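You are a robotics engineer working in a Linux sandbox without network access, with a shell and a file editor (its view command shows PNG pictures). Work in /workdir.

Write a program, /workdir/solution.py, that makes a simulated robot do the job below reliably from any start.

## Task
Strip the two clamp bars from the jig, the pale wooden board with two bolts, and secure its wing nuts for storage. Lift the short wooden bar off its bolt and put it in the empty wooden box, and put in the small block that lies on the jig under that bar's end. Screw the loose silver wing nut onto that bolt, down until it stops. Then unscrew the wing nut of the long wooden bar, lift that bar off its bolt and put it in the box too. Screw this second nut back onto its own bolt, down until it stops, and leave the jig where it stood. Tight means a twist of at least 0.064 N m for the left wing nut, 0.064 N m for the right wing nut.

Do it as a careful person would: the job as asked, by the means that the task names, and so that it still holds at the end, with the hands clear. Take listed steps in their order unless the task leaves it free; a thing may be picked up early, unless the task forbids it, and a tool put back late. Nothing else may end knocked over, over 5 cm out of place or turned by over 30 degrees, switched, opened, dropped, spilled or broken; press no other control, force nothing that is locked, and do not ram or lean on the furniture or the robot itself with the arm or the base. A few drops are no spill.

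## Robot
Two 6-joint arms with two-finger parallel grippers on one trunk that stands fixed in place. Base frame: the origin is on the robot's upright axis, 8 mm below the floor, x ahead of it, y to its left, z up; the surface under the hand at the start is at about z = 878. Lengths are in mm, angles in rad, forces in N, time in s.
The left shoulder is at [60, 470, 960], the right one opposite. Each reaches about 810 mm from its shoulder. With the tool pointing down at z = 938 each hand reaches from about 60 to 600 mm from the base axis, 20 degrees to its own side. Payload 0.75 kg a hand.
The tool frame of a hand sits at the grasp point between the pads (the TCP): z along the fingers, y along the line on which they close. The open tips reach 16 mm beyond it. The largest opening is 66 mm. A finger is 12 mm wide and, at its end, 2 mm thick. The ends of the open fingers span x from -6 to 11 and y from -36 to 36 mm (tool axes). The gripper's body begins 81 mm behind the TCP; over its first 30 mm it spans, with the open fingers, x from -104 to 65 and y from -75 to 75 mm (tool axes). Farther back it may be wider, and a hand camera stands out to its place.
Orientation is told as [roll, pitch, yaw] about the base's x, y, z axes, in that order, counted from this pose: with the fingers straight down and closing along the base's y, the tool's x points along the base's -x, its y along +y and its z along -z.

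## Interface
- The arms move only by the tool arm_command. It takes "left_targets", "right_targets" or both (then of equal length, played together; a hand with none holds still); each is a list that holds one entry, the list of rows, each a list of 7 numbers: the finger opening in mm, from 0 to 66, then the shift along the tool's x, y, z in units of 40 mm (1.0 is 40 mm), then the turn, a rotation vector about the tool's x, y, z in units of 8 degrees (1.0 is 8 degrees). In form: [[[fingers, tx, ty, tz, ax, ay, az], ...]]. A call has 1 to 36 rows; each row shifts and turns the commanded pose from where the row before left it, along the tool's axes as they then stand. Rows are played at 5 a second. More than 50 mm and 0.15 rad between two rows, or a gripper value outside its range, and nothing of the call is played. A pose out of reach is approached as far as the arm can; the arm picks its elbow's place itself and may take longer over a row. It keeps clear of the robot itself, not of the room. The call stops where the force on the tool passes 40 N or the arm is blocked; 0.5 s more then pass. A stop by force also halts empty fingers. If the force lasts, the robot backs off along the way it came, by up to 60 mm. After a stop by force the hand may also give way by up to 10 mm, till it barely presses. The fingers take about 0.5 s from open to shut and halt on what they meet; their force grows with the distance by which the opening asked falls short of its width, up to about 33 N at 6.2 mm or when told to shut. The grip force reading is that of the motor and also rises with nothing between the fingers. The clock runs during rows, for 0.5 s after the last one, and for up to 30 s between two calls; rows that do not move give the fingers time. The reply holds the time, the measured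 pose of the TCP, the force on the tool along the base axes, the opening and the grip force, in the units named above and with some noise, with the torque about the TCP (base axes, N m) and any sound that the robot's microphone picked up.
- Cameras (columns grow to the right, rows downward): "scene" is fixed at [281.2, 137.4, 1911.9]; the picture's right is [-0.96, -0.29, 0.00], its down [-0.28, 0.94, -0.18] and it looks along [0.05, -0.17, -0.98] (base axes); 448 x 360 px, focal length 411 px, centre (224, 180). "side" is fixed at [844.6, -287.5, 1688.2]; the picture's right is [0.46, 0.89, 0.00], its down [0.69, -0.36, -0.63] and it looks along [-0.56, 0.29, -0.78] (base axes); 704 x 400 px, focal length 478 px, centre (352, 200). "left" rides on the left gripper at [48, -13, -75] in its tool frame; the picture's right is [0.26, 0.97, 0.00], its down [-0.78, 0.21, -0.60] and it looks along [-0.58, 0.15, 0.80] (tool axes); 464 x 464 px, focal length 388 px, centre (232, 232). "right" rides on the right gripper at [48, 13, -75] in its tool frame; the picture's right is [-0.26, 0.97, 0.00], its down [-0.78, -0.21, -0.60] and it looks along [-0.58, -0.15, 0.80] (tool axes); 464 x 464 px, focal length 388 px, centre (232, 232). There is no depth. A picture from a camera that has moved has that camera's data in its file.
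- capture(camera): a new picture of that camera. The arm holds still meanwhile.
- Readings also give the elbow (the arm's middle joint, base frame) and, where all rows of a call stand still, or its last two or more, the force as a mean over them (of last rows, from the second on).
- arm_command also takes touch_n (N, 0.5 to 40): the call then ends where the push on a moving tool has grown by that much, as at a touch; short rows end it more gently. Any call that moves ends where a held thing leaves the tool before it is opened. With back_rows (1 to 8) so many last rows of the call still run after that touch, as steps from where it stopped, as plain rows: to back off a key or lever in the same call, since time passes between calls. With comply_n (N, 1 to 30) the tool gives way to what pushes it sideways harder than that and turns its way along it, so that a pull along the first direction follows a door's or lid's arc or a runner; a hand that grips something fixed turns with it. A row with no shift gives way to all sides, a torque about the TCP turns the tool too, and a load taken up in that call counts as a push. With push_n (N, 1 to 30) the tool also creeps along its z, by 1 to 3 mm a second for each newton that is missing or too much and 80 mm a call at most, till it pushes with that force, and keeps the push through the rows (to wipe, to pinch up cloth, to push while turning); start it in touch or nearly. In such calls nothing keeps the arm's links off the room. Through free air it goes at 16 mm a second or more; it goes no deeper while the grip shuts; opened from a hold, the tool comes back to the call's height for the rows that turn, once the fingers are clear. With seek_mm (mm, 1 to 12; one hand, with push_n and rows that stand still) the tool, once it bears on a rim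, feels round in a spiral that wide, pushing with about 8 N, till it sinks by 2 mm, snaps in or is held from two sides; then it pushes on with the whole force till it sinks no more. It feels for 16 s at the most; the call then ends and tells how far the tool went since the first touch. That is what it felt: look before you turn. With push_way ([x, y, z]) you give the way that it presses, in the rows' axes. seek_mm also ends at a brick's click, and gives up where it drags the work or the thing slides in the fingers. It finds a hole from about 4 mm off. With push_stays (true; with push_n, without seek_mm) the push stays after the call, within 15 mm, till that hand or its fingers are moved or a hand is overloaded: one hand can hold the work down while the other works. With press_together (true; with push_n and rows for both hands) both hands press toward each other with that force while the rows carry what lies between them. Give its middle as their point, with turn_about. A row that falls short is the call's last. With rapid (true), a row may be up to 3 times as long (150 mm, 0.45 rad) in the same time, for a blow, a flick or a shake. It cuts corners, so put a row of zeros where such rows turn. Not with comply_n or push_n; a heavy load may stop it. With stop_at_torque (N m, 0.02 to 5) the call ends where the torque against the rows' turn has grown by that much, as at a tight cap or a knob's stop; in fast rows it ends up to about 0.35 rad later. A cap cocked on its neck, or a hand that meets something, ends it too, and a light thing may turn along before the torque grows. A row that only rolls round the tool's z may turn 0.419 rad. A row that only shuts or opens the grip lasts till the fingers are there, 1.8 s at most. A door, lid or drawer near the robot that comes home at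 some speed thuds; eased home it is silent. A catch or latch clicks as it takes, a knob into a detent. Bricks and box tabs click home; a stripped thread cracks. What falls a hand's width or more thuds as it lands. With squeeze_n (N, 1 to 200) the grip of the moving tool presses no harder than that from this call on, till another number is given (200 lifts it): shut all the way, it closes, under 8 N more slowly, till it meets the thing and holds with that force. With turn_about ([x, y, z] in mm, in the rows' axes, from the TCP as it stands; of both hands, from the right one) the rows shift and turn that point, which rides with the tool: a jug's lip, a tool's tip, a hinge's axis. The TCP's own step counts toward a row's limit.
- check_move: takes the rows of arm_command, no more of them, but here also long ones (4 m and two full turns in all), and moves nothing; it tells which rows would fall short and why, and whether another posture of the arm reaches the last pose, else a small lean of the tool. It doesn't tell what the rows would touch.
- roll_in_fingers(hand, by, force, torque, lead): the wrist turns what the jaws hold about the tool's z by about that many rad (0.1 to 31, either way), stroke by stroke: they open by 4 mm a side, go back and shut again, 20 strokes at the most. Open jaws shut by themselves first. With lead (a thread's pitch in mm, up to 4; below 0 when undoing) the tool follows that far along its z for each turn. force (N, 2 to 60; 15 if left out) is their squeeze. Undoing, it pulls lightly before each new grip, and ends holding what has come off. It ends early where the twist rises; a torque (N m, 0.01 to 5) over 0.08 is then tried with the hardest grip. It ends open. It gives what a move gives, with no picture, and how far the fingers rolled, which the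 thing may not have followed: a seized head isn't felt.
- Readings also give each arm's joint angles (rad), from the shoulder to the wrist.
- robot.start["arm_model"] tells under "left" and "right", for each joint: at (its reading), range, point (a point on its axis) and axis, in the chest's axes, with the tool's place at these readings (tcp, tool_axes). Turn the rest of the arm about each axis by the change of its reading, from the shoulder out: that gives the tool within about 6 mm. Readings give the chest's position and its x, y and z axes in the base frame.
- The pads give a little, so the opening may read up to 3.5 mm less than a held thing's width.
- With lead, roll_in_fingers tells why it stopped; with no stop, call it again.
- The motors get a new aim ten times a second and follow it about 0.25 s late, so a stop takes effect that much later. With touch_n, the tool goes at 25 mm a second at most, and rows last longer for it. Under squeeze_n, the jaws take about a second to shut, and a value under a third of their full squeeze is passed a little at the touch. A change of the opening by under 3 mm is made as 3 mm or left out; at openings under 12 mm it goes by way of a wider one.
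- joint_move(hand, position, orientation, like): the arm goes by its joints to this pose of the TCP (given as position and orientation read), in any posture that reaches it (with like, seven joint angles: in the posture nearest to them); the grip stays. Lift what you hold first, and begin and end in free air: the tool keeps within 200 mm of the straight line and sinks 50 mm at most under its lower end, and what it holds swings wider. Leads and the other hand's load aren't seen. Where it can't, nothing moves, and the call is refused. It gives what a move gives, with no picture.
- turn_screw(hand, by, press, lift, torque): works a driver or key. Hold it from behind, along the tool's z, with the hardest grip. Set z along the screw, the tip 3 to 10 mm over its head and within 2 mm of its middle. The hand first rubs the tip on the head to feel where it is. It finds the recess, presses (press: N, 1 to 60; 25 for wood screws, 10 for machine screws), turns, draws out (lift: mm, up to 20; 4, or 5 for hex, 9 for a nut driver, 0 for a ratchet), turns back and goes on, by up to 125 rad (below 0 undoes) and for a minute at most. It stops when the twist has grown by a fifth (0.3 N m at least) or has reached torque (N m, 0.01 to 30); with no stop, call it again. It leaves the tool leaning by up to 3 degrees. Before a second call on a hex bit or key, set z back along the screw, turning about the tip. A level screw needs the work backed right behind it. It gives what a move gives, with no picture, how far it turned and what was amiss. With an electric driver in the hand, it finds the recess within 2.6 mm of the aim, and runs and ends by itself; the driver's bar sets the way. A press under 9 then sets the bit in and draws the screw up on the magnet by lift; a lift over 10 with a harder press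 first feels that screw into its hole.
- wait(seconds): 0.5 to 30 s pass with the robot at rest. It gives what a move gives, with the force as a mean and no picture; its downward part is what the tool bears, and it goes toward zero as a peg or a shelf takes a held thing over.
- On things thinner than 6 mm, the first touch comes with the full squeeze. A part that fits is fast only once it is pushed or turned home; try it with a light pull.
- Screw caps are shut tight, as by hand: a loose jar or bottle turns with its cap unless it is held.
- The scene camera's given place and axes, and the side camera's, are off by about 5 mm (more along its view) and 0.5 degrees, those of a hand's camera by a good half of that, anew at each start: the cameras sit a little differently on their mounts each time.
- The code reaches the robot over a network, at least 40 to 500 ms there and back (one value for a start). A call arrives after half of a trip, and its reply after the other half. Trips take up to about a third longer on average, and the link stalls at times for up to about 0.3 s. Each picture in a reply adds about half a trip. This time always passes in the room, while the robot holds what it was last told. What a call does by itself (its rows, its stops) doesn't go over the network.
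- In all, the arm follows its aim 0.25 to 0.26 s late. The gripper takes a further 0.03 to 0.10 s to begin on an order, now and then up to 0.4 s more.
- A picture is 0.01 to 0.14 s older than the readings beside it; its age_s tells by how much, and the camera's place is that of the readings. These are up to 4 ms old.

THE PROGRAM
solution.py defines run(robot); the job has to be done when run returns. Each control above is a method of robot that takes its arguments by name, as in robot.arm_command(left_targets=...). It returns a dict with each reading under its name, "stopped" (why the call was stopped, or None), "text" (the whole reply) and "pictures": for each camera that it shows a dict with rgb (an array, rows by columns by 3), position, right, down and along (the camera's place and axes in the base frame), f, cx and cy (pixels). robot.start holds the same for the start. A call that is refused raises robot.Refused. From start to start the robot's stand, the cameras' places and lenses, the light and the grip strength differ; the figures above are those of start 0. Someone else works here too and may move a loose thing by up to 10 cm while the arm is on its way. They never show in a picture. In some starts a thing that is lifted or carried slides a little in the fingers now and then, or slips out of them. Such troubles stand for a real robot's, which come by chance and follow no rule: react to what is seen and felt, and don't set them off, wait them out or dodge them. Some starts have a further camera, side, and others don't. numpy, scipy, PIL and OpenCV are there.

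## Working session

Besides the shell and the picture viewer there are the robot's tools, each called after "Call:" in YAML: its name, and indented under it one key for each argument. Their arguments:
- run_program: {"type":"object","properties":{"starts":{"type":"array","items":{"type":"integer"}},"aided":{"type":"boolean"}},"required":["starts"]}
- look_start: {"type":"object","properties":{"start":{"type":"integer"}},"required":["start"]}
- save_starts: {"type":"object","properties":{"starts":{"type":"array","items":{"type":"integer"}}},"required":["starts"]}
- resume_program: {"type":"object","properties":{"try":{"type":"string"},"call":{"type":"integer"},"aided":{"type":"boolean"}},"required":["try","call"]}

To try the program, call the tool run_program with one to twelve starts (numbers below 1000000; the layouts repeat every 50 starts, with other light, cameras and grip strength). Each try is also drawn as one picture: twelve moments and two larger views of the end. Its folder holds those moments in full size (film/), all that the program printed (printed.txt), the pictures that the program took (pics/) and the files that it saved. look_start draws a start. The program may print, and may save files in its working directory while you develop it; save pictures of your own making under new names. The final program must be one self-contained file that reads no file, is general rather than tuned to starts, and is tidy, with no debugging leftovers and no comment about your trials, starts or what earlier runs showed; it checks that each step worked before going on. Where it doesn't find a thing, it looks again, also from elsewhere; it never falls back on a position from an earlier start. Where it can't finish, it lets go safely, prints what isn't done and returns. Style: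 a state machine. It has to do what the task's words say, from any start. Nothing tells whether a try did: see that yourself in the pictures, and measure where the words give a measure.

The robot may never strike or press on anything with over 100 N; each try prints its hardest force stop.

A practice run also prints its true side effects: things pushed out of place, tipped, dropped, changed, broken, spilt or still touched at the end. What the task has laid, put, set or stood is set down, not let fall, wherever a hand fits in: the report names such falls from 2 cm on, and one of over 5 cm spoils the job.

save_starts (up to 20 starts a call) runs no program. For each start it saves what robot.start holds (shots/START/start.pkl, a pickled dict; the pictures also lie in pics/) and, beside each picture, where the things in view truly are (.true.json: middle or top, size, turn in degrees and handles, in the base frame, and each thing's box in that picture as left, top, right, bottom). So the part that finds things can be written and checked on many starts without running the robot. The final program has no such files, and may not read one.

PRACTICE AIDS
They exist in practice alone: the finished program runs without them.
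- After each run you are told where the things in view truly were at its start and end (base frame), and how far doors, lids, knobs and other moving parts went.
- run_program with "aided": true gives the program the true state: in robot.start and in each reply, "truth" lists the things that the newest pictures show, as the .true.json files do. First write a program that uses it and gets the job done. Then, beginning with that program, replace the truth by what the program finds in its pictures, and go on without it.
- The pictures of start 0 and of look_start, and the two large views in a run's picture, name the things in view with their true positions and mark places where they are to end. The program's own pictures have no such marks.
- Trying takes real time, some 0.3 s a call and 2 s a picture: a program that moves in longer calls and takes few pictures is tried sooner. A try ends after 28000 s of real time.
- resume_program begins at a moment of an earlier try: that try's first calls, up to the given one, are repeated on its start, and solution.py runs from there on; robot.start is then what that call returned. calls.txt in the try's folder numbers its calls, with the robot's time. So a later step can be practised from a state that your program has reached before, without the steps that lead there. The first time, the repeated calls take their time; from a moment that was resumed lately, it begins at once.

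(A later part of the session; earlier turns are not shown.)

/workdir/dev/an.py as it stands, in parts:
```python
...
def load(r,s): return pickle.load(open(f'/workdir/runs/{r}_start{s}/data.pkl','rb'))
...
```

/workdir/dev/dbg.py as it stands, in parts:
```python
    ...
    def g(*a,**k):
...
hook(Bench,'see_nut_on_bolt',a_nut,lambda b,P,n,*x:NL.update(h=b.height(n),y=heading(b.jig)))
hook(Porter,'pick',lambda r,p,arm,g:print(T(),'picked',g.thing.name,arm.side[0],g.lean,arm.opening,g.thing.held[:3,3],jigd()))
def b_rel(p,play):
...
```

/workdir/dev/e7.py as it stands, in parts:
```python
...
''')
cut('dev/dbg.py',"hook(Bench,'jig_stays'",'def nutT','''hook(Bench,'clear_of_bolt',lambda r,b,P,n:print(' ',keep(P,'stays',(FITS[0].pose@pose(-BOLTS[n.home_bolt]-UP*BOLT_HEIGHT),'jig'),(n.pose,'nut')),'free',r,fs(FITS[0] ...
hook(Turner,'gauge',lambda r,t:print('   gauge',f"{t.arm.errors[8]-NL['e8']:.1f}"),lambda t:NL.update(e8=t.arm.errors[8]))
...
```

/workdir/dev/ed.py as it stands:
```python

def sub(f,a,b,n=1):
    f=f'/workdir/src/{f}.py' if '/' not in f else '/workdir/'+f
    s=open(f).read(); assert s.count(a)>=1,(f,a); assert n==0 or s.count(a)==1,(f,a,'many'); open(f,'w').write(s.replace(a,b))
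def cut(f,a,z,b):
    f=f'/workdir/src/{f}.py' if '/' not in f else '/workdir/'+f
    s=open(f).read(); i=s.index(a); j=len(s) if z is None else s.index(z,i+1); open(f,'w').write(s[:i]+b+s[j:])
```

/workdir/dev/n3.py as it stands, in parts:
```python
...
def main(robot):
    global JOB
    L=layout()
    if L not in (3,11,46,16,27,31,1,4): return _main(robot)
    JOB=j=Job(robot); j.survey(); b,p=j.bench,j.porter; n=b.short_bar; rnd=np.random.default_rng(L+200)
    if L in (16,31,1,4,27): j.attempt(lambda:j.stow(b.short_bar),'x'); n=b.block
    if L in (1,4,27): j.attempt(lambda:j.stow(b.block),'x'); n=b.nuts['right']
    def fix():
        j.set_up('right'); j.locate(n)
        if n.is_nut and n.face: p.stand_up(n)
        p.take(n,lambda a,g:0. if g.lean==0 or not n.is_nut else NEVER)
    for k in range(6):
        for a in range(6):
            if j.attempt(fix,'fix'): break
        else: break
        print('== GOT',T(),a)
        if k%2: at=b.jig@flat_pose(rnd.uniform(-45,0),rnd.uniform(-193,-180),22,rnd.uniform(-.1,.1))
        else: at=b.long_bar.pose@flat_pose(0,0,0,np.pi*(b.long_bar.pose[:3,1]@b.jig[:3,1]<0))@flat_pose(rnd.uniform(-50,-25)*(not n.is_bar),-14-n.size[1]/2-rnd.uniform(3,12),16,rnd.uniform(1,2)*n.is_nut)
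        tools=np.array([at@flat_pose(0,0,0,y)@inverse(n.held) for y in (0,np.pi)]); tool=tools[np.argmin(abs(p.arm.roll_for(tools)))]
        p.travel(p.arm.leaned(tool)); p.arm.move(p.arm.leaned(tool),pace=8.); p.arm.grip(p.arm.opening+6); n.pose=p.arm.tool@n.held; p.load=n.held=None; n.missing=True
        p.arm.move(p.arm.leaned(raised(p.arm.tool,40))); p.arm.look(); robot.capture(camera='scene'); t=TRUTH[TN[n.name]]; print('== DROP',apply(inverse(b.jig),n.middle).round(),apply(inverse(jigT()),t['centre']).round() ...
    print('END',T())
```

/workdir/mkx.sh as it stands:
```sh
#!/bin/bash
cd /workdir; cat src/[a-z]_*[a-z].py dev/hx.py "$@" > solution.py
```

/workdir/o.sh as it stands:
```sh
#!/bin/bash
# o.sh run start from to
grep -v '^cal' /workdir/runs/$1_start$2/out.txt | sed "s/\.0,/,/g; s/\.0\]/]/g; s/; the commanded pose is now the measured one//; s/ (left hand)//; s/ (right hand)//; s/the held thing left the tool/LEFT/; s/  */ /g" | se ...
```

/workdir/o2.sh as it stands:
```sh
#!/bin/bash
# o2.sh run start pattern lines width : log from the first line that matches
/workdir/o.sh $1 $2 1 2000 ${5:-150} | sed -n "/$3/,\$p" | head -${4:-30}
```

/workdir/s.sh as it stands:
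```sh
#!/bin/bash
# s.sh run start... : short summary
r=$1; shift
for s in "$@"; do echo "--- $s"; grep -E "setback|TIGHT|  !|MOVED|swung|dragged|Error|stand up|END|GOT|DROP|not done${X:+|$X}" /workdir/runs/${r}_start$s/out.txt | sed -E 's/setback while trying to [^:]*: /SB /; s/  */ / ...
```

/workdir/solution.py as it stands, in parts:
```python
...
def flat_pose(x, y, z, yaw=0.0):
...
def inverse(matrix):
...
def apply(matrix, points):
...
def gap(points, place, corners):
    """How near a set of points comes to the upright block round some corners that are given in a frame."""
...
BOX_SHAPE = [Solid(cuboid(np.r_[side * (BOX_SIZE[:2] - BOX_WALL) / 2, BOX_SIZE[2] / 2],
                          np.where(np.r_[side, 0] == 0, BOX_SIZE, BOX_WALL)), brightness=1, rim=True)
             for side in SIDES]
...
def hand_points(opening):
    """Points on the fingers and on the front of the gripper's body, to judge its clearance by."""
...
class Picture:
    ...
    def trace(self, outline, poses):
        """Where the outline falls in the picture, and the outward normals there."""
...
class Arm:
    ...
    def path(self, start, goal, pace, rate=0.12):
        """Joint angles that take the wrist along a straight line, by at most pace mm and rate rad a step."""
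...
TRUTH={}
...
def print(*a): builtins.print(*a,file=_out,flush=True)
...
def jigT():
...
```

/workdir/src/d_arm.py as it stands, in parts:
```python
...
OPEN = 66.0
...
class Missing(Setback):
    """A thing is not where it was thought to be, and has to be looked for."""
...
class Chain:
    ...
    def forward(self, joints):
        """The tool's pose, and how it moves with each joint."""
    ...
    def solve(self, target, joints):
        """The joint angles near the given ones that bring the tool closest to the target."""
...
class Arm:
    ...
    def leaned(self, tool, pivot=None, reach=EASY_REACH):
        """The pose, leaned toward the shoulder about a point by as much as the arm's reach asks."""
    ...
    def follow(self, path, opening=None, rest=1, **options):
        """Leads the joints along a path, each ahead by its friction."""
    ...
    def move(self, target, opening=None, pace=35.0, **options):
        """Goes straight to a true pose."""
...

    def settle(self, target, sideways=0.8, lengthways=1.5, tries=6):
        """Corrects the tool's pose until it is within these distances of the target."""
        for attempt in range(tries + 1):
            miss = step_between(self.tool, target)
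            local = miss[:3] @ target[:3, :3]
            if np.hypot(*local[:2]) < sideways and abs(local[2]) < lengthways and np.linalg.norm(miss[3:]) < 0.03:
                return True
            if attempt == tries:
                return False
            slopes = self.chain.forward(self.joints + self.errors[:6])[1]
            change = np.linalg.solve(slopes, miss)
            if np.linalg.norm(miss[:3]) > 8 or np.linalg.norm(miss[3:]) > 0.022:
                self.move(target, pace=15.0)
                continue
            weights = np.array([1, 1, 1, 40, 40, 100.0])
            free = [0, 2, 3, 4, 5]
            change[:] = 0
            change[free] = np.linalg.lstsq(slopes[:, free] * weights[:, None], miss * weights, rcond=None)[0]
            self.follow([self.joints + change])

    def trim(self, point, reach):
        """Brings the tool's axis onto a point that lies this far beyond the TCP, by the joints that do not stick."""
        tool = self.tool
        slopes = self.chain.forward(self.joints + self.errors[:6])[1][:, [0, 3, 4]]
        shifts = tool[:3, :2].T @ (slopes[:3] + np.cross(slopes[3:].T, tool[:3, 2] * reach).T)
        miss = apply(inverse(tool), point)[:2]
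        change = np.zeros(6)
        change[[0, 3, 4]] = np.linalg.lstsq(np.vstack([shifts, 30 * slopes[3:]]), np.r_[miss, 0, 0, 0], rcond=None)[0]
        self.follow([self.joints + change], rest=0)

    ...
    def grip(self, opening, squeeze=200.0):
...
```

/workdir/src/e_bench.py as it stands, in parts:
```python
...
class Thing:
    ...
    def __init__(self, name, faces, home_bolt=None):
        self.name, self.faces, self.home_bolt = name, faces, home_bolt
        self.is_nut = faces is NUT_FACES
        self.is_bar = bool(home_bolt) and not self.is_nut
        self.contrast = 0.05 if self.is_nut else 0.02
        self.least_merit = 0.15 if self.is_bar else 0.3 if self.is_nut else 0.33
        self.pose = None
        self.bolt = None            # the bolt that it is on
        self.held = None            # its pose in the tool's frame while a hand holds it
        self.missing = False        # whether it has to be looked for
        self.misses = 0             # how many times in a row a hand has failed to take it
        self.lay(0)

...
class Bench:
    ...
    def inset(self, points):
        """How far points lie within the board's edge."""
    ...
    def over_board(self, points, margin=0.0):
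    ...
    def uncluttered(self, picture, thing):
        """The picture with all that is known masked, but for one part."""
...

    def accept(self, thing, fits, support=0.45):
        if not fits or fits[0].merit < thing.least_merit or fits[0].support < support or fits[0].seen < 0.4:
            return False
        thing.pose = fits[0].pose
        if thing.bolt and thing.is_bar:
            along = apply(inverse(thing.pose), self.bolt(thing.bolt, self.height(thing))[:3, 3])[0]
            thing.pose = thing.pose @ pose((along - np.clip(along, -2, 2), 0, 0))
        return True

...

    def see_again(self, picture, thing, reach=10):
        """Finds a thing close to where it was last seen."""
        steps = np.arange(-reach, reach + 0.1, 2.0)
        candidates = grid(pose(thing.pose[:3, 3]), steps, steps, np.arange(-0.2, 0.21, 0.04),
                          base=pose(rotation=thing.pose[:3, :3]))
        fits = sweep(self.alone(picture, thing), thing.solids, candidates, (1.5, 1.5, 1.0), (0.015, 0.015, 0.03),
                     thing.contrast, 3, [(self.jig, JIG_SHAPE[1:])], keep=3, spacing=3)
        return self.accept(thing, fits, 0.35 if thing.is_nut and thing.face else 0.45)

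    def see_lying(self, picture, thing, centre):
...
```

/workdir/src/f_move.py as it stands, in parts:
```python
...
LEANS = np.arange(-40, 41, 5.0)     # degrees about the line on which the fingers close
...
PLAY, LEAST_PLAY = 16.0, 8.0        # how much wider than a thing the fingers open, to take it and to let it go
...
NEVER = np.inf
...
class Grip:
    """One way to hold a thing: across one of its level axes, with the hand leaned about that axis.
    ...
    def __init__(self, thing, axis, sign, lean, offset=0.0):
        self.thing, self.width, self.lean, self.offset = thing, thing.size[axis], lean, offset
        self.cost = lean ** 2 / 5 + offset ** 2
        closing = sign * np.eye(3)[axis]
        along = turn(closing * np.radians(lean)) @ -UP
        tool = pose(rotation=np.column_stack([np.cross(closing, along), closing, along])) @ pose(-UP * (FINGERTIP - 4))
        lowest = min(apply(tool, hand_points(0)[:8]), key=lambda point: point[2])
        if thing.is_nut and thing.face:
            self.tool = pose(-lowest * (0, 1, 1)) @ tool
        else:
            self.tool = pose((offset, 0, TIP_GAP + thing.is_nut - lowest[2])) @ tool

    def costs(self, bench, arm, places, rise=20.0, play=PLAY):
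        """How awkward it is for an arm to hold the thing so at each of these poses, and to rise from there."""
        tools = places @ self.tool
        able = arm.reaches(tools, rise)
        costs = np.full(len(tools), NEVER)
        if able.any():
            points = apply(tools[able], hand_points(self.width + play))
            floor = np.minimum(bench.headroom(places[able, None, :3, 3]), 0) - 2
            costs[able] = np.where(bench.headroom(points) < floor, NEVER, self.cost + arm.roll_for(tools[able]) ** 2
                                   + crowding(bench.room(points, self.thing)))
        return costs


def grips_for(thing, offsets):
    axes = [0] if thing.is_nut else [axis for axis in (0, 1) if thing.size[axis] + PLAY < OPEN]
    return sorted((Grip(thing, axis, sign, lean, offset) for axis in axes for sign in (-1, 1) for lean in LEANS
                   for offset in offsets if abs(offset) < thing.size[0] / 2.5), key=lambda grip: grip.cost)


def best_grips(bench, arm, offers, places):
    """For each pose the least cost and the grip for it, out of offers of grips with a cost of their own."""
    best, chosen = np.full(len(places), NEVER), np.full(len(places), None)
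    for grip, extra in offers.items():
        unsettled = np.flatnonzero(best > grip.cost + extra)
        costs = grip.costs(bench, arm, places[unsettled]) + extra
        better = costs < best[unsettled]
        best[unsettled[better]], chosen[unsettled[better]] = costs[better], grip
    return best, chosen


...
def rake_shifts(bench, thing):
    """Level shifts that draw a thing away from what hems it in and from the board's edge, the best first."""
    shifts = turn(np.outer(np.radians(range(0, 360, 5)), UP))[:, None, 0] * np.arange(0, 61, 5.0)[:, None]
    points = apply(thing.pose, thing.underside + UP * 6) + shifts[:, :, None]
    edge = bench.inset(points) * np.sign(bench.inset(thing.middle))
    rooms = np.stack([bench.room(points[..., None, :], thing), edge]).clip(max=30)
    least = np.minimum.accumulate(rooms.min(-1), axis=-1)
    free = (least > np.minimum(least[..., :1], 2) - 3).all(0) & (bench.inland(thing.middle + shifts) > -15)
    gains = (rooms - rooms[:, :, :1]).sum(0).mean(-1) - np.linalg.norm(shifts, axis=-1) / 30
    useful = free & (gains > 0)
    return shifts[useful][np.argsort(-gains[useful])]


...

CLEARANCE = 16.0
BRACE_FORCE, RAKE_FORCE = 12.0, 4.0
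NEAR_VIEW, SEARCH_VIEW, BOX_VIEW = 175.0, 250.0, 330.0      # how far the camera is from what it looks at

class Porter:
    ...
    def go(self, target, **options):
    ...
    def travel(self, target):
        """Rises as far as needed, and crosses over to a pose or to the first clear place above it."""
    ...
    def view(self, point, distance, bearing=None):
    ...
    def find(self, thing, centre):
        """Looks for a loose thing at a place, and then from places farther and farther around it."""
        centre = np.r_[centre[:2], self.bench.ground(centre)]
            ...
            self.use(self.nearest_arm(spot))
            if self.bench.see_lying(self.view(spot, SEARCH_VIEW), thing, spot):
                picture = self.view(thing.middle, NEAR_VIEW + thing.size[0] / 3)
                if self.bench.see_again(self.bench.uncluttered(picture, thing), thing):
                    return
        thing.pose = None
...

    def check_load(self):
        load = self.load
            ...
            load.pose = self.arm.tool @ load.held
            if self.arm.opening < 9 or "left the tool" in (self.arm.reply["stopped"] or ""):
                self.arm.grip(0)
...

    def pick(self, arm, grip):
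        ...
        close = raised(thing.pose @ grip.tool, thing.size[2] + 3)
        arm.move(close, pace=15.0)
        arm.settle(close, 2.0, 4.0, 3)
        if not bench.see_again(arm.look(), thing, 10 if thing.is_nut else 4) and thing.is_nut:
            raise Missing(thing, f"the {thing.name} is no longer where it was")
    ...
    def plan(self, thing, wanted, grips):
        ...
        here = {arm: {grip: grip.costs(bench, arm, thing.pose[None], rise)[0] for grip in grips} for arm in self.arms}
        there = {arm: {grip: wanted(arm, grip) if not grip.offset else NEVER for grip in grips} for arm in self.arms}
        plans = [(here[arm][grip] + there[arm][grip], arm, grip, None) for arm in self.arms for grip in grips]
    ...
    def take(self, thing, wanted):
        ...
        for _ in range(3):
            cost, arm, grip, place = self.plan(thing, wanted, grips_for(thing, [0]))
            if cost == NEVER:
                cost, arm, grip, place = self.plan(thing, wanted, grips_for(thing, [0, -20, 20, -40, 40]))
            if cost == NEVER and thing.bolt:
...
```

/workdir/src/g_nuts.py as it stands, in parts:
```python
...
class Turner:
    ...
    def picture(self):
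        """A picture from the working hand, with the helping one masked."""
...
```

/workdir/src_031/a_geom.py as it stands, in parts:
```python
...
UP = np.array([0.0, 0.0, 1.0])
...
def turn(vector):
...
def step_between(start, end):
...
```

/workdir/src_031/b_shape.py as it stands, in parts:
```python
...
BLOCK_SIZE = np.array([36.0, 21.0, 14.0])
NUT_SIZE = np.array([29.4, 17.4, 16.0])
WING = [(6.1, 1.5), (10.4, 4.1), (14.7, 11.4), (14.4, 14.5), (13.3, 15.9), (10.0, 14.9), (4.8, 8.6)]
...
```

```bash
cd /workdir && X='RAKED' N=26 W=100 ./s.sh 032 3 11 46 16 31 27 1 4 205 233; head -12 /tmp/mem.txt
```

```text
--- 3
== GOT 30/58 0
== DROP [-29. -59. 24.] [-36. -67. 6.] 5
57/105 RAKED short bar left [ 10. -17. 0.] [ 8. -14. 1.] e2,-3,-2 t5 4,8,0 y0 t5
SB the short bar had to be drawn clear
== GOT 80/142 1
== DROP [ -35. -190. 27.] [ -29. -191. -1.] 36
SB the short bar is nowhere to be seen
141/316 RAKED short bar right [-60. -5. 0.] [-57. -8. -7.] e-5,3,-1 t0 8,15,0 y1 t5
SB the short bar had to be drawn clear
== GOT 161/354 2
== DROP [-31. -59. 20.] [-39. -65. 6.] 5
185/392 dragged l r [-15. -22.] 2,0,0 y0 t5
== GOT 224/453 0
== DROP [ -6. -184. 18.] [ -16. -194. -2.] 90
252/508 RAKED short bar left [-60. -5. 0.] [-42. -12. 0.] e-19,8,-0 t90 2,0,0 y0 t5
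SB the short bar had to be drawn clear
== GOT 293/580 1
== DROP [-23. -59. 30.] [-30. -67. 13.] 87
== GOT 342/656 0
== DROP [ -3. -185. 34.] [ -6. -191. -2.] 129
END 350/668
--- 11
== GOT 30/56 0
! 32 59.6 [' 4 (left hand): LEFT
--- 46
== GOT 29/53 0
== DROP [-29. -62. 22.] [-33. -68. 7.] 5
54/94 RAKED short bar left [ 14. -20. 0.] [ 15. -20. 1.] e-0,0,-3 t5 2,6,0 y0 t5
SB the short bar had to be drawn clear
== GOT 72/122 1
== DROP [ -16. -182. 21.] [ -22. -199. -1.] 90
99/170 RAKED short bar left [-58. -16. 0.] [-28. -17. 0.] e-30,3,-1 t90 3,5,0 y0 t5
SB the short bar had to be drawn clear
! 116 208.9 [' 3 (left hand): FORCE at 40 N
! 118 211.7 [' 3 (left hand): FORCE at 40 N
! 120 214.4 [' 9 (left hand): FORCE at 40 N
SB the fingers did not close on the short bar
27 BOX MOVED True m0.04 s0.13 v1.00 ; m0.47 s0.69 v1.00 [-9.2 1.7 -1.6]
== GOT 167/282 2
== DROP [-24. -64. 30.] [-26. -64. 14.] 93
== GOT 216/347 0
== DROP [ -35. -181. 37.] [ -46. -194. 1.] 90
SB the short bar is nowhere to be seen
== GOT 300/548 1
== DROP [-19. -57. 30.] [-25. -64. 14.] 93
327/595 RAKED short bar left [ 3. -20. 0.] [ 3. -14. 0.] e1,-5,-2 t93 6,13,0 y0 t5
SB the short bar had to be drawn clear
== GOT 347/626 1
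== DROP [ -32. -190. 35.] [ -37. -189. -0.] 90
END 355/637
--- 16
== GOT 62/138 0
== DROP [-47. -47. 22.] [-56. -49. 7.] 5
== GOT 87/180 0
== DROP [ -19. -182. 28.] [ -30. -194. -7.] 180
6 SB the block is nowhere to be seen
END 405/808
--- 31
== GOT 84/133 0
== DROP [-55. -40. 21.] [-58. -38. 8.] 5
== GOT 112/167 0
== DROP [ -28. -183. 27.] [ -27. -184. 33.] 5
137/215 RAKED block right [-58. -16. 0.] [-28. -8. -29.] e-33,-14,-11 t90 -3,-3,0 y-1 t5
SB the block had to be drawn clear
2 SB the fingers did not close on the block
221/345 RAKED block right [ -2. -25. 0.] [0. 0. 0.] e30,-294,-8 t90 -3,-3,0 y-1 t5
SB the block had to be drawn clear
! 256 396.6 [' 2 (right hand): FORCE at 40 N
SB the fingers did not close on the block
! 280 427.2 [' 4 (right hand): FORCE at 40 N
SB the fingers did not close on the block
END 285/432
--- 27
== GOT 124/242 0
== DROP [-52. -33. 23.] [-57. -32. 8.] 5
154/304 RAKED right wing nut left [ 10. -54. 0.] [ 11. -51. 0.] e-2,-3,1 t5 12,-46,0 y1 t5
SB the right wing nut had to be drawn clear
175/343 dragged r r [-14. 46.] 3,-1,0 y-1 t5
196/389 RAKED right wing nut left [ 10. -54. 0.] [ 11. -52. 0.] e-3,-1,0 t5 15,-52,0 y0 t5
SB the right wing nut had to be drawn clear
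46 BOX MOVED False m0.44 s0.71 v1.00 ; m0.45 s0.76 v1.00 [-9.4 18.5 -2.6]
214/425 dragged r r [-14. 51.] 7,-3,0 y-2 t5
235/471 RAKED right wing nut left [ 10. -54. 0.] [ 14. -53. 0.] e-5,-0,0 t5 19,-53,0 y-1 t5
SB the right wing nut had to be drawn clear
55 BOX MOVED False m0.44 s0.72 v1.00 ; m0.45 s0.77 v1.00 [-10.4 20.5 -2.6]
256/511 dragged r r [-17. 52.] 6,0,0 y-3 t5
279/566 RAKED right wing nut left [ 10. -54. 0.] [ 10. -52. -5.] e-0,-4,0 t5 17,-51,0 y-2 t5
SB the right wing nut had to be drawn clear
66 BOX MOVED True m0.32 s0.57 v1.00 ; m0.45 s0.75 v1.00 [-7.7 0.1 -2.6]
297/603 dragged r r [-13. 50.] 5,-2,0 y-3 t5
316/647 RAKED right wing nut left [ 10. -54. 0.] [ 12. -53. 0.] e-3,0,0 t5 17,-53,0 y-2 t5
SB the right wing nut had to be drawn clear
336/687 dragged r r [-12. 52.] 8,-1,0 y-3 t5
346/706 stand up
357/737 RAKED right wing nut left [ 5. -55. 0.] [ 14. -50. -4.] e-7,-0,0 t5 21,-48,0 y-1 t5
SB the right wing nut had to be drawn clear
END 357/737
--- 1
== GOT 142/267 0
== DROP [-40. -37. 26.] [-53. -34. 8.] 5
169/328 RAKED right wing nut left [ 9. -49. 0.] [ 12. -41. 0.] e-4,-9,0 t5 12,-38,0 y1 t5
SB the right wing nut had to be drawn clear
186/354 dragged l r [-14. 31.] 1,-9,0 y-2 t5
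206/395 RAKED right wing nut left [ 9. -49. 0.] [ 12. -45. 0.] e-4,-5,0 t5 11,-51,0 y0 t5
SB the right wing nut had to be drawn clear
46 BOX MOVED True m0.39 s0.58 v1.00 ; m0.51 s0.67 v1.00 [0. 3.9 2.1]
226/432 dragged l r [-11. 51.] 2,-2,0 y-2 t5
245/471 RAKED right wing nut left [ 9. -49. 0.] [ 10. -48. 0.] e-2,-2,0 t5 13,-48,0 y-2 t5
SB the right wing nut had to be drawn clear
264/506 dragged l r [-9. 48.] 6,-2,0 y-4 t5
282/544 RAKED right wing nut left [ 9. -49. 0.] [ 11. -46. 0.] e-3,-4,-0 t5 16,-47,0 y-3 t5
SB the right wing nut had to be drawn clear
302/580 dragged l r [-9. 47.] 8,-1,0 y-4 t5
322/623 RAKED right wing nut left [ 9. -49. 0.] [ 8. -46. 0.] e-0,-4,-0 t5 18,-45,0 y-4 t5
SB the right wing nut had to be drawn clear
341/661 dragged l r [-9. 44.] 7,-1,0 y-5 t5
361/702 RAKED right wing nut left [ 13. -48. 0.] [ 14. -44. 0.] e-2,-5,-0 t5 21,-43,0 y-4 t5
SB the right wing nut had to be drawn clear
END 361/702
--- 4
29/51 dragged l r [-7. 10.] -6,8,0 y-2 t5
== GOT 138/218 0
== DROP [-53. -35. 26.] [-54. -33. 7.] 5
166/269 RAKED right wing nut left [ 4. -50. 0.] [ 8. -47. 0.] e-4,-2,1 t5 3,-37,0 y0 t5
SB the right wing nut had to be drawn clear
186/301 dragged r r [-7. 46.] -4,8,0 y-2 t5
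206/338 RAKED right wing nut left [ 4. -50. 0.] [ 5. -48. 0.] e-3,-3,3 t5 4,-37,0 y-1 t5
SB the right wing nut had to be drawn clear
226/371 dragged r r [-8. 47.] -2,7,0 y-2 t5
245/409 RAKED right wing nut left [ 9. -49. 0.] [ 11. -45. 0.] e-3,-4,1 t5 9,-38,0 y-1 t5
SB the right wing nut had to be drawn clear
263/441 dragged r r [-12. 47.] 0,8,0 y-3 t5
284/481 RAKED right wing nut left [ 10. -54. 0.] [ 12. -52. 0.] e-3,-1,-0 t5 11,-43,0 y-2 t5
SB the right wing nut had to be drawn clear
305/516 dragged r r [-12. 52.] 2,7,0 y-4 t5
326/555 RAKED right wing nut left [ 10. -54. 0.] [ 13. -51. 0.] e-4,-3,0 t5 15,-42,0 y-3 t5
SB the right wing nut had to be drawn clear
347/590 dragged r r [-14. 51.] 8,8,0 y-7 t5
366/628 RAKED right wing nut left [ 9. -49. 0.] [ 11. -45. 0.] e-3,-4,0 t5 20,-36,0 y-6 t5
SB the right wing nut had to be drawn clear
END 366/628
--- 205
TIGHT 447/662 T26 r244 t5 h26.3 n58 1 8 11 14 19 12
! 767 1167.1 [' 7 (right hand): LEFT
SB the long bar slipped out of the hand
2 SB the left wing nut sits askew in the hand
TIGHT 1254/1886 T26 r301 t5 h26.5 n71 1 10 9 14 16 20
1267/1914 swung -3 9,-1,0 y0 t5
1283/1933 dragged l l [-9. 1.] 0,-1,0 y-1 t5
END 1288/1940 0,-1,0 y-1 t5
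--- 233
TIGHT 491/722 T27 r240 t5 h26.0 n50 1 4 13 14 13 16
TIGHT 1138/1694 T26 r140 t5 h26.5 n63 1 4 12 14 20 17
1156/1725 dragged l l [-7. -5.] -1,1,0 y0 t5
END 1161/1732 -1,1,0 y0 t5
  RSS CMD
14048 /process_api --firecracker-init --addr 0.0.0.0:2024 --max-ws-buffer-size 3
 4112 sh -c for i in $(seq 150); do sleep 20; ps -eo rss,cmd --sort=-rss | head 
Mem:            3984         353        3410          13         454        3631
  RSS CMD
Mem:            3984        1058        2699          13         460        2926
  RSS CMD
```

```bash
cd /workdir && cat dev/hb3.py; for s in 16 31; do echo "--- $s"; tac runs/032_start$s/out.txt | sed '/DROP/q' | tac | grep -v " jig  m" | sed 's/  */ /g; s/setback while trying to fix/SB/' | cut -c1-90 | head -32; done; tail -8 runs/032_start11/out.txt | cut -c1-150
```

```text
from hb import *
import plan
_sw=sweep; R=[]
def sw(*a,**k): r=_sw(*a,**k); R.append(r); return r
plan.sweep=sw
TN={'short':'short hold-down bar','long':'long hold-down bar','block':'heel block'}
for a in sys.argv[1:]:
    run,s,mx=a.split(':'); L=logs(run,s); n=0; TR=pickle.load(open(f'/workdir/runs/{run}_start{s}/trace.pkl','rb'))
    box=[x['items'][0][0] for x in L if x['tag'].startswith('box')][0]
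    for i,x in enumerate(L):
        if x['tag'].startswith('see_lying') and len(x['items'])>1 and x['items'][1][1].rstrip('1') in('short','long') and n<int(mx):
            n+=1; b=Bench(); b.home=b.jig=x['items'][0][0]; b.table=L[0]['items'][0][0]@inverse(BOARD_ON_TABLE); b.box=box
            e=[e for e in TR if e['n']<=int(x['tag'].split(' c')[1])][-1]
            for t in b.things: t.pose=e['things'][t.name]
            k=x['items'][1][1].rstrip('1'); th=getattr(b,k+'_bar'); P=topic(x); R.clear(); t0=time.time()
            d=P.camera[:3,:3]@unit(np.array([0,-.28,1.])); c=P.camera[:3,3]+d*(b.jig[2,3]-P.camera[2,3])/d[2]
            r=b.see_lying(P,th,c); F=R[0][0]
            H=Fit(F.picture,th.faces[0][1][1:2],F.pose,doubt_about(F.pose,(3,.5,.1),(1e-3,)*3),.05).search((3,2,1),200).polish()
            print(a,i,k,r,th.face,*[f'm{f[0].merit:.2f} s{f[0].support:.2f} v{f[0].seen:.1f}' for f in R],f'hole {H.merit:.2f}',(th.middle-truthpose(x,TN[k],0)).round().astype(int),x['truth'][TN[k]]['tilt'],f'{time.time()-t0:.0f}s')
--- 16
== DROP [ -19. -182. 28.] [ -30. -194. -7.] 180
 24 lying block NO m0.32 s0.45 v0.78 ; m0.26 s0.43 v0.93 e4,13,35 t180
 25 lying block NO m0.36 s0.37 v0.97 ; m0.34 s0.39 v0.82 e4,13,35 t180
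 26 lying block NO m0.30 s0.47 v1.00 ; m0.26 s0.29 v1.00 e4,13,35 t180
 27 lying block NO m0.31 s0.38 v0.98 ; m0.26 s0.26 v1.00 e4,13,35 t180
 28 lying block m0.38 s0.61 v1.00 ; m0.35 s0.47 v1.00 e-76,-29,-1 t180
 29 again block NO m0.28 s0.41 v1.00 e-76,-29,-1 t180
 30 lying block m0.44 s0.46 v0.97 ; m0.38 s0.35 v0.99 e27,-51,1 t180
 31 again block NO m0.26 s0.35 v1.00 e27,-51,1 t180
 32 lying block NO m0.37 s0.38 v1.00 ; m0.39 s0.47 v1.00 e27,-51,1 t180
 33 lying block m0.38 s0.50 v1.00 ; m0.40 s0.46 v1.00 e-94,192,-1 t180
 34 again block NO m0.20 s0.40 v1.00 e-94,192,-1 t180
 35 lying block m0.34 s0.50 v0.89 ; m0.36 s0.48 v1.00 e241,127,-1 t180
 36 again block NO m0.25 s0.40 v1.00 e241,127,-1 t180
 37 lying block m0.43 s0.52 v1.00 ; m0.39 s0.63 v1.00 e143,134,15 t180
 38 again block NO m0.25 s0.37 v1.00 e143,134,15 t180
 39 lying block m0.31 s0.38 v1.00 ; m0.41 s0.47 v1.00 e229,-88,4 t180
 40 again block NO m0.32 s0.44 v1.00 e229,-88,4 t180
 41 lying block NO m0.29 s0.33 v1.00 ; m0.32 s0.38 v1.00 e229,-88,1 t180
 42 lying block NO m0.26 s0.35 v1.00 ; m0.28 s0.46 v0.96 e229,-88,1 t180
 43 lying block m0.34 s0.46 v1.00 ; m0.35 s0.52 v1.00 e157,234,10 t180
 44 again block NO m0.29 s0.38 v1.00 e157,234,10 t180
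 45 lying block m0.47 s0.65 v1.00 ; m0.41 s0.43 v1.00 e118,-178,25 t180
 46 again block NO m0.27 s0.51 v1.00 e118,-178,25 t180
SB: the block is nowhere to be seen
 48 lying block m0.71 s0.96 v0.93 ; m0.44 s0.60 v0.88 e-4,1,0 t180
 49 again block NO m0.28 s0.87 v0.43 e-4,1,0 t180
 50 lying block m0.59 s0.77 v0.86 ; m0.49 s0.55 v1.00 e-4,3,-1 t180
 51 again block NO m0.28 s0.92 v0.43 e-4,3,-1 t180
 52 lying block NO m0.32 s0.38 v1.00 ; m0.28 s0.34 v1.00 e-4,3,-1 t180
 53 lying block m0.44 s0.66 v0.98 ; m0.37 s0.54 v1.00 e145,187,14 t180
 54 again block NO m0.25 s0.35 v1.00 e145,187,14 t180
--- 31
== DROP [ -28. -183. 27.] [ -27. -184. 33.] 5
 27 lying block m0.48 s0.92 v0.64 ; m0.41 s0.47 v1.00 e-3,-8,-40 t5
 28 again block m0.46 s0.89 v0.67 e-3,-7,-40 t5
137/215 RAKED block right [-58. -16. 0.] [-28. -8. -29.] e-33,-14,-11 t90 jig -3,-3,0 y-1 
SB: the block had to be drawn clear
 30 lying block NO m0.44 s0.36 v1.00 ; m0.45 s0.47 v1.00 e-33,-14,-11 t90
 31 lying block m0.33 s0.48 v1.00 ; m0.44 s0.58 v1.00 e58,60,7 t90
 32 again block NO m0.09 s0.25 v1.00 e58,60,7 t90
 33 lying block NO m0.47 s0.37 v1.00 ; m0.44 s0.44 v1.00 e58,60,4 t90
 34 lying block m0.35 s0.53 v1.00 ; m0.41 s0.70 v0.69 e-2,-0,-2 t90
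 35 again block NO m0.28 s0.36 v0.88 e-2,-0,-2 t90
 36 lying block NO m0.30 s0.54 v1.00 ; m0.33 s0.62 v1.00 e-2,1,-5 t90
 37 lying block NO m0.44 s0.39 v0.91 ; m0.46 s0.51 v0.95 e-2,1,-5 t90
 38 lying block NO m0.42 s0.43 v1.00 ; m0.44 s0.49 v1.00 e-2,1,-5 t90
 39 lying block m0.45 s0.54 v1.00 ; m0.43 s0.58 v1.00 e-57,-269,-12 t90
 40 again block m0.44 s0.62 v1.00 e-56,-270,-12 t90
 41 again block m0.35 s0.47 v1.00 e-60,-268,-13 t90
 42 again block NO m0.30 s0.54 v1.00 e-60,-268,-13 t90
SB: the fingers did not close on the block
 44 lying block m0.42 s0.73 v0.72 ; m0.49 s0.61 v1.00 e64,-268,-8 t90
 45 again block m0.45 s0.62 v1.00 e57,-268,-8 t90
 46 again block m0.38 s0.56 v1.00 e51,-270,-7 t90
 47 again block NO m0.31 s0.46 v1.00 e51,-270,-7 t90
SB: the fingers did not close on the block
 49 lying block m0.39 s0.74 v0.72 ; m0.48 s0.52 v1.00 e21,-271,-8 t90
 50 again block m0.47 s0.61 v1.00 e32,-270,-8 t90
221/345 RAKED block right [ -2. -25. 0.] [0. 0. 0.] e30,-294,-8 t90 jig -3,-3,0 y-1 t5
SB: the block had to be drawn clear
 52 lying block NO m0.41 s0.40 v1.00 ; m0.39 s0.39 v1.00 e30,-294,-12 t90
 53 lying block NO m0.45 s0.37 v0.90 ; m0.28 s0.57 v0.61 e30,-294,-12 t90
 54 lying block NO m0.41 s0.42 v0.73 ; m0.30 s0.39 v1.00 e30,-294,-12 t90
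 55 lying block NO m0.29 s0.30 v1.00 ; m0.24 s0.30 v1.00 e30,-294,-12 t90
    ~~~~~~~^^^^^^^^^^^^^^^^^^^^^^^^^^^^^^^^^^^^^^^^^^^^^^
  File "solution.py", line 1321, in go
    self.check_load()
    ~~~~~~~~~~~~~~~^^
  File "solution.py", line 1378, in check_load
    raise Missing(load, f"the {load.name} slipped out of the hand")
<run_path>.Missing: the short bar slipped out of the hand
```

```bash
cd /workdir/dev && cat > p2.py <<'E'
from ed import *
sub('e_bench','''        self.least_merit = 0.15 if self.is_bar else 0.3 if self.is_nut else 0.33
''','')
cut('e_bench','    def accept(','        thing.pose = fits[0].pose','''    def accept(self, thing, fits, support=0.45):
        if not fits or fits[0].merit < (0.3 if thing.is_nut else 0.15) or fits[0].support < support or fits[0].seen < 0.4:
            return False
''')
sub('e_bench','''def see_again(self, picture, thing, reach=10):''','''def see_again(self, picture, thing, reach=10, support=0.45):''')
sub('e_bench','''        return self.accept(thing, fits, 0.35 if thing.is_nut and thing.face else 0.45)
''','''        return self.accept(thing, fits, support - 0.1 * (thing.is_nut and thing.face))

    def confirm(self, picture, thing):
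        """Checks a find in a second picture. The block has no hole to be known by, so it has to fit better."""
        return self.see_again(self.uncluttered(picture, thing), thing, support=0.63 if thing is self.block else 0.45)
''')
sub('f_move','''                picture = self.view(thing.middle, NEAR_VIEW + thing.size[0] / 3)
                if self.bench.see_again(self.bench.uncluttered(picture, thing), thing):
''','''                if self.bench.confirm(self.view(thing.middle, NEAR_VIEW + thing.size[0] / 3), thing):
''')
sub('f_move','''        self.thing, self.width, self.lean, self.offset = thing, thing.size[axis], lean, offset
''','''        by_hub = thing.is_nut and axis == 1
        self.thing, self.lean = thing, lean
        self.width = NUT_HUB if by_hub else thing.size[axis]
        self.makeshift = by_hub or offset != 0      # good only for moving the thing to where there is more room
''')
cut('f_move','def grips_for','def best_grips','''def grips_for(thing, makeshift):
    axes = [0] if thing.is_nut and thing.face else [axis for axis in (0, 1) if thing.size[axis] + PLAY < OPEN]
    grips = [Grip(thing, axis, sign, lean, offset) for axis in axes for sign in (-1, 1) for lean in LEANS
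             for offset in (0, -20, 20, -40, 40) if abs(offset) < thing.size[0] / 2.5]
    return sorted((grip for grip in grips if makeshift or not grip.makeshift), key=lambda grip: grip.cost)


''')
sub('f_move','wanted(arm, grip) if not grip.offset else NEVER','NEVER if grip.makeshift else wanted(arm, grip)')
sub('f_move','grips_for(thing, [0]))','grips_for(thing, makeshift=False))')
sub('f_move','grips_for(thing, [0, -20, 20, -40, 40]))','grips_for(thing, makeshift=True))')
sub('b_shape','NUT_SIZE = np.array([29.4, 17.4, 16.0])','NUT_SIZE, NUT_HUB = np.array([29.4, 17.4, 16.0]), 12.0')
sub('f_move','self.arm.opening < 9','self.arm.opening < EMPTY',0)
sub('f_move','CLEARANCE = 16.0\n','CLEARANCE = 16.0\nEMPTY = 7.5         # with a smaller opening than this the fingers hold nothing\n')
sub('f_move','''    shifts = turn(np.outer(np.radians(range(0, 360, 5)), UP))[:, None, 0] * np.arange(0, 61, 5.0)[:, None]
''','''    on_board = bench.over_board(thing.middle)
    ways = turn(np.outer(np.radians(range(0, 360, 5)), UP))[:, 0]
    shifts = ways[:, None] * np.arange(0, 26 if on_board else 61, 5.0)[:, None]
''')
sub('f_move','bench.inset(points) * np.sign(bench.inset(thing.middle))','bench.inset(points) * (1 if on_board else -1)')
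sub('dev/dbg.py',"arm.side[0],g.lean,arm.opening","arm.side[0],g.lean,'MAKESHIFT'*int(g.makeshift),arm.opening")
E
python p2.py && cd .. && ./mkx.sh dev/dbg.py dev/n3.py && python -c "import solution"; grep -A1 -h "lying block  m" runs/032_start*/out.txt | grep "again block" | grep -E " e-?[0-4],-?[0-4],-?[0-4] " | cut -c1-70 | head -20; ./o2.sh 032 46 '99.170 RAKED' 14 120
```

```text
  18 again block  m0.55 s0.83 v0.84 e1,-0,-1 t5
  15 again block  m0.56 s0.90 v0.88 e-4,-0,-1 t5
  20 again block  m0.67 s0.85 v1.00 e1,2,-1 t5
  49 again block NO m0.28 s0.87 v0.43 e-4,1,0 t180
  51 again block NO m0.28 s0.92 v0.43 e-4,3,-1 t180
  72 again block NO m0.29 s0.89 v0.42 e-4,2,-0 t180
  94 again block NO m0.30 s0.90 v0.45 e-4,1,-0 t180
  96 again block NO m0.30 s0.88 v0.44 e-3,3,-2 t180
  119 again block NO m0.28 s0.89 v0.43 e-4,2,-0 t180
  121 again block NO m0.30 s0.88 v0.45 e-3,3,-2 t180
  143 again block NO m0.28 s0.88 v0.42 e-4,1,0 t180
  145 again block NO m0.29 s0.89 v0.43 e-3,3,-2 t180
  18 again block  m0.50 s0.87 v0.89 e-0,0,-1 t5
  18 again block  m0.49 s0.83 v0.90 e1,1,-1 t5
  18 again block  m0.54 s0.85 v0.87 e-2,0,-2 t5
  18 again block  m0.52 s0.84 v0.90 e-1,1,-2 t5
  23 again block  m0.73 s0.96 v1.00 e0,0,-1 t5
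  35 again block NO m0.28 s0.36 v0.88 e-2,-0,-2 t90
  20 again block  m0.53 s0.86 v0.90 e1,1,-1 t5
99/170 RAKED short bar left [-58. -16. 0.] [-28. -17. 0.] e-30,3,-1 t90 jig 3,5,0 y0 t5
setback while trying to fix: the short bar had to be drawn clear
 21 jig m0.25 s0.92 v0.36 (1,6,-0.7 y0) jig 3,5,0 y0 t5
 22 lying short bar NO m0.35 s0.44 v0.68 ; m0.50 s0.52 v0.71 e-30,3,-8 t90
 23 lying short bar m0.36 s0.65 v0.66 ; m0.42 s0.72 v0.60 e0,2,1 t90
 24 again short bar m0.49 s0.86 v0.74 e-0,0,-1 t90
 25 again short bar m0.65 s0.89 v1.00 e-1,0,-1 t90
 ! 116 208.9 ['stopped in row 3: the force on the tool passed its limit at 40 N (the readings are from after the stop)']
 ! 118 211.7 ['stopped in row 3: the force on the tool passed its limit at 40 N (the readings are from after the stop)']
 26 again short bar m0.39 s0.82 v0.66 e-0,1,-2 t90
 ! 120 214.4 ['stopped in row 9: the force on the tool passed its limit at 40 N (the readings are from after the stop)']
setback while trying to fix: the fingers did not close on the short bar
 27 BOX MOVED True m0.04 s0.13 v1.00 ; m0.47 s0.69 v1.00 [-9.2 1.7 -1.6]
 28 jig m0.26 s0.93 v0.38 (2,6,-0.4 y0) jig 3,5,0 y0 t5
```

```bash
cd /workdir/dev && python tr.py 032 46 112 122 'short hold-down bar' | cut -c1-140; python vw.py 3 0.8 032:46:24,25,26; python - <<'E'
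import pickle,numpy as np,sys
sys.path.insert(0,'/workdir')
import os; os.chdir('/tmp')
from solution import *
T=pickle.load(open('/workdir/runs/032_start46/trace.pkl','rb'))
for t in T:
    if t['n'] in(115,116,118,120):
        B=t['truth']['kit box']; box=flat_pose(*B['centre'][:2],B['centre'][2]-30,np.radians(B['yaw']+90))
        TRUTH.update({k:v for k,v in t['truth'].items() if v}); W=jigT()@inverse(t['jig']); tool=W@t['tool']
        H=hand_points(t['o']); P=apply(tool,H); g=np.min([gap(P[:,None],box,w.corners) for w in BOX_SHAPE],0); k=np.argsort(g)[:3]
        print(t['n'],B['centre'],B['yaw'],(inverse(box)@tool)[:3].round(2).tolist(),H[k].tolist(),g[k],t['f'])
E
```

```text
113 take/pick/grip dz0 r0 o28 p329,-0,1019.3 s1.0 q36.94 f-3 J3,5,0 y0 t5 N364,20,881 t90
114 go/move dz47 r-1 o28 p394,20,977.5 s1.0 q45.78 f-7 J3,5,0 y0 t5 N364,20,881 t90
115 pick/move dz47 r1 o27 p394,20,957.9 s1.0 q42.89 f30 J3,5,0 y0 t5 N364,20,881 t90
116 settle/move dz25 r0 o28 p394,20,958.3 s0.0 q42.91 f-2 J3,5,0 y0 t5 N364,20,881 t90
117 settle/move dz38 r0 o27 p395,19,957.9 s0.0 q42.81 f24 J3,5,0 y0 t5 N364,20,881 t90
118 settle/move dz25 r0 o28 p395,19,958.2 s0.0 q42.82 f-2 J3,5,0 y0 t5 N364,20,881 t90
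120 lower/move dz66 r0 o28 p397,18,938.6 s0.0 q44.94 f-7 J3,5,0 y0 t5 N363,21,881 t90
121 pick/lower/ease dz0 r0 o28 p396,18,939.1 s0.0 q44.64 f-8 J3,5,0 y0 t5 N363,21,881 t90
122 lower/trim dz0 r-0 o28 p394,20,942.1 s0.0 q44.36 f1 J3,5,0 y0 t5 N363,22,881 t90
stretch [577]
```

View /tmp/a.png

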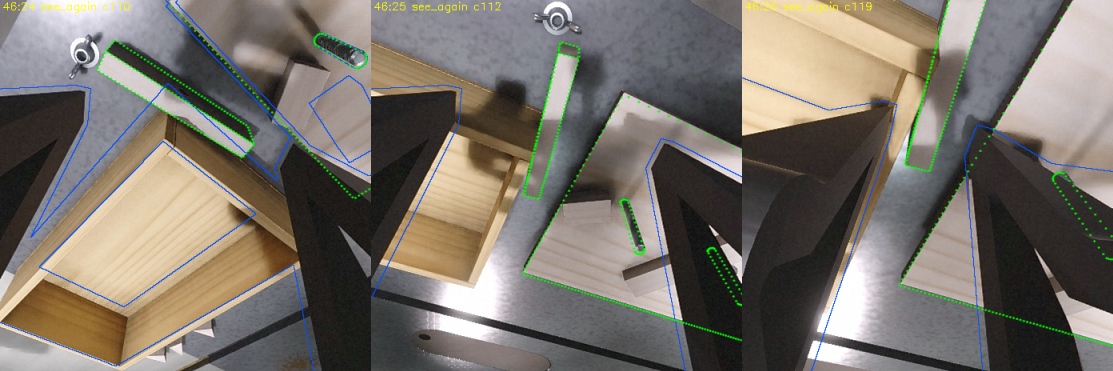

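```bash
cd /workdir/dev && cat > p3.py <<'E'
from ed import *
sub('f_move','''            points = apply(tools[able], hand_points(self.width + play))
''','''            points = apply(tools[able], np.vstack([hand_points(self.width + play), hand_points(self.width)[:8]]))
''')
sub('f_move','''        arm.move(close, pace=15.0)
        arm.settle(close, 2.0, 4.0, 3)
''','''        self.go(close, pace=15.0)
        arm.settle(close, 2.0, 4.0, 3)
        if (arm.tool - close)[2, 3] > 15:
            raise Missing(thing, f"something is in the way to the {thing.name}")
''')
cut('d_arm','    def settle(','            slopes = self.chain.forward(self.joints + self.errors[:6])[1]\n            change = np.linalg.solve(slopes, miss)','''    def settle(self, target, sideways, lengthways, tries):
        """Corrects the tool's pose until it is within these distances of the target."""
        for _ in range(tries):
            miss = step_between(self.tool, target)
            local = miss[:3] @ target[:3, :3]
            if np.hypot(*local[:2]) < sideways and abs(local[2]) < lengthways and np.linalg.norm(miss[3:]) < 0.03:
                return
''')
cut('d_arm','            slopes = self.chain.forward(self.joints + self.errors[:6])[1]\n            change = np.linalg.solve(slopes, miss)','    def trim','''            if np.linalg.norm(miss[:3]) > 8 or np.linalg.norm(miss[3:]) > 0.022:
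                stopped = self.move(target, pace=15.0)
            else:
                weights, free, change = np.array([1, 1, 1, 40, 40, 100.0]), [0, 2, 3, 4, 5], np.zeros(6)
                slopes = self.chain.forward(self.joints + self.errors[:6])[1][:, free]
                change[free] = np.linalg.lstsq(slopes * weights[:, None], miss * weights, rcond=None)[0]
                stopped = self.follow([self.joints + change])
            if stopped:
                return

''')
sub('dev/n3.py',"        p.travel(p.arm.leaned(tool)); ","        try: p.travel(p.arm.leaned(tool))\n        except Missing: n.missing=True; continue\n        ")
E
python p3.py && grep -n "settle(" ../src/*.py | cut -c1-120 && cd .. && ./mkx.sh dev/dbg.py dev/n3.py && python -c "import solution"
```

```text
../src/d_arm.py:230:    def settle(self, target, sideways, lengthways, tries):
../src/f_move.py:179:            helper.settle(raised(post, 15), 3.0, 5.0, 2)
../src/f_move.py:274:        arm.settle(close, 2.0, 4.0, 3)
../src/f_move.py:298:        arm.settle(raised(tool, 12), 2.0, 4.0, 3)
../src/f_move.py:312:        arm.settle(raised(target, 18), 2.0, 15.0, 2)
../src/f_move.py:435:        arm.settle(raised(bench.jig @ hold, 12), 2.0, 4.0, 3)
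../src/f_move.py:441:            arm.settle(target, 2.0, 5.0, 2)
../src/f_move.py:457:        arm.settle(raised(start, 15), 3.0, 5.0, 2)
../src/g_nuts.py:87:            arm.settle(above, 2.5, 5.0, 2)
../src/g_nuts.py:234:        arm.settle(above, 2.0, 4.0, 3)
```

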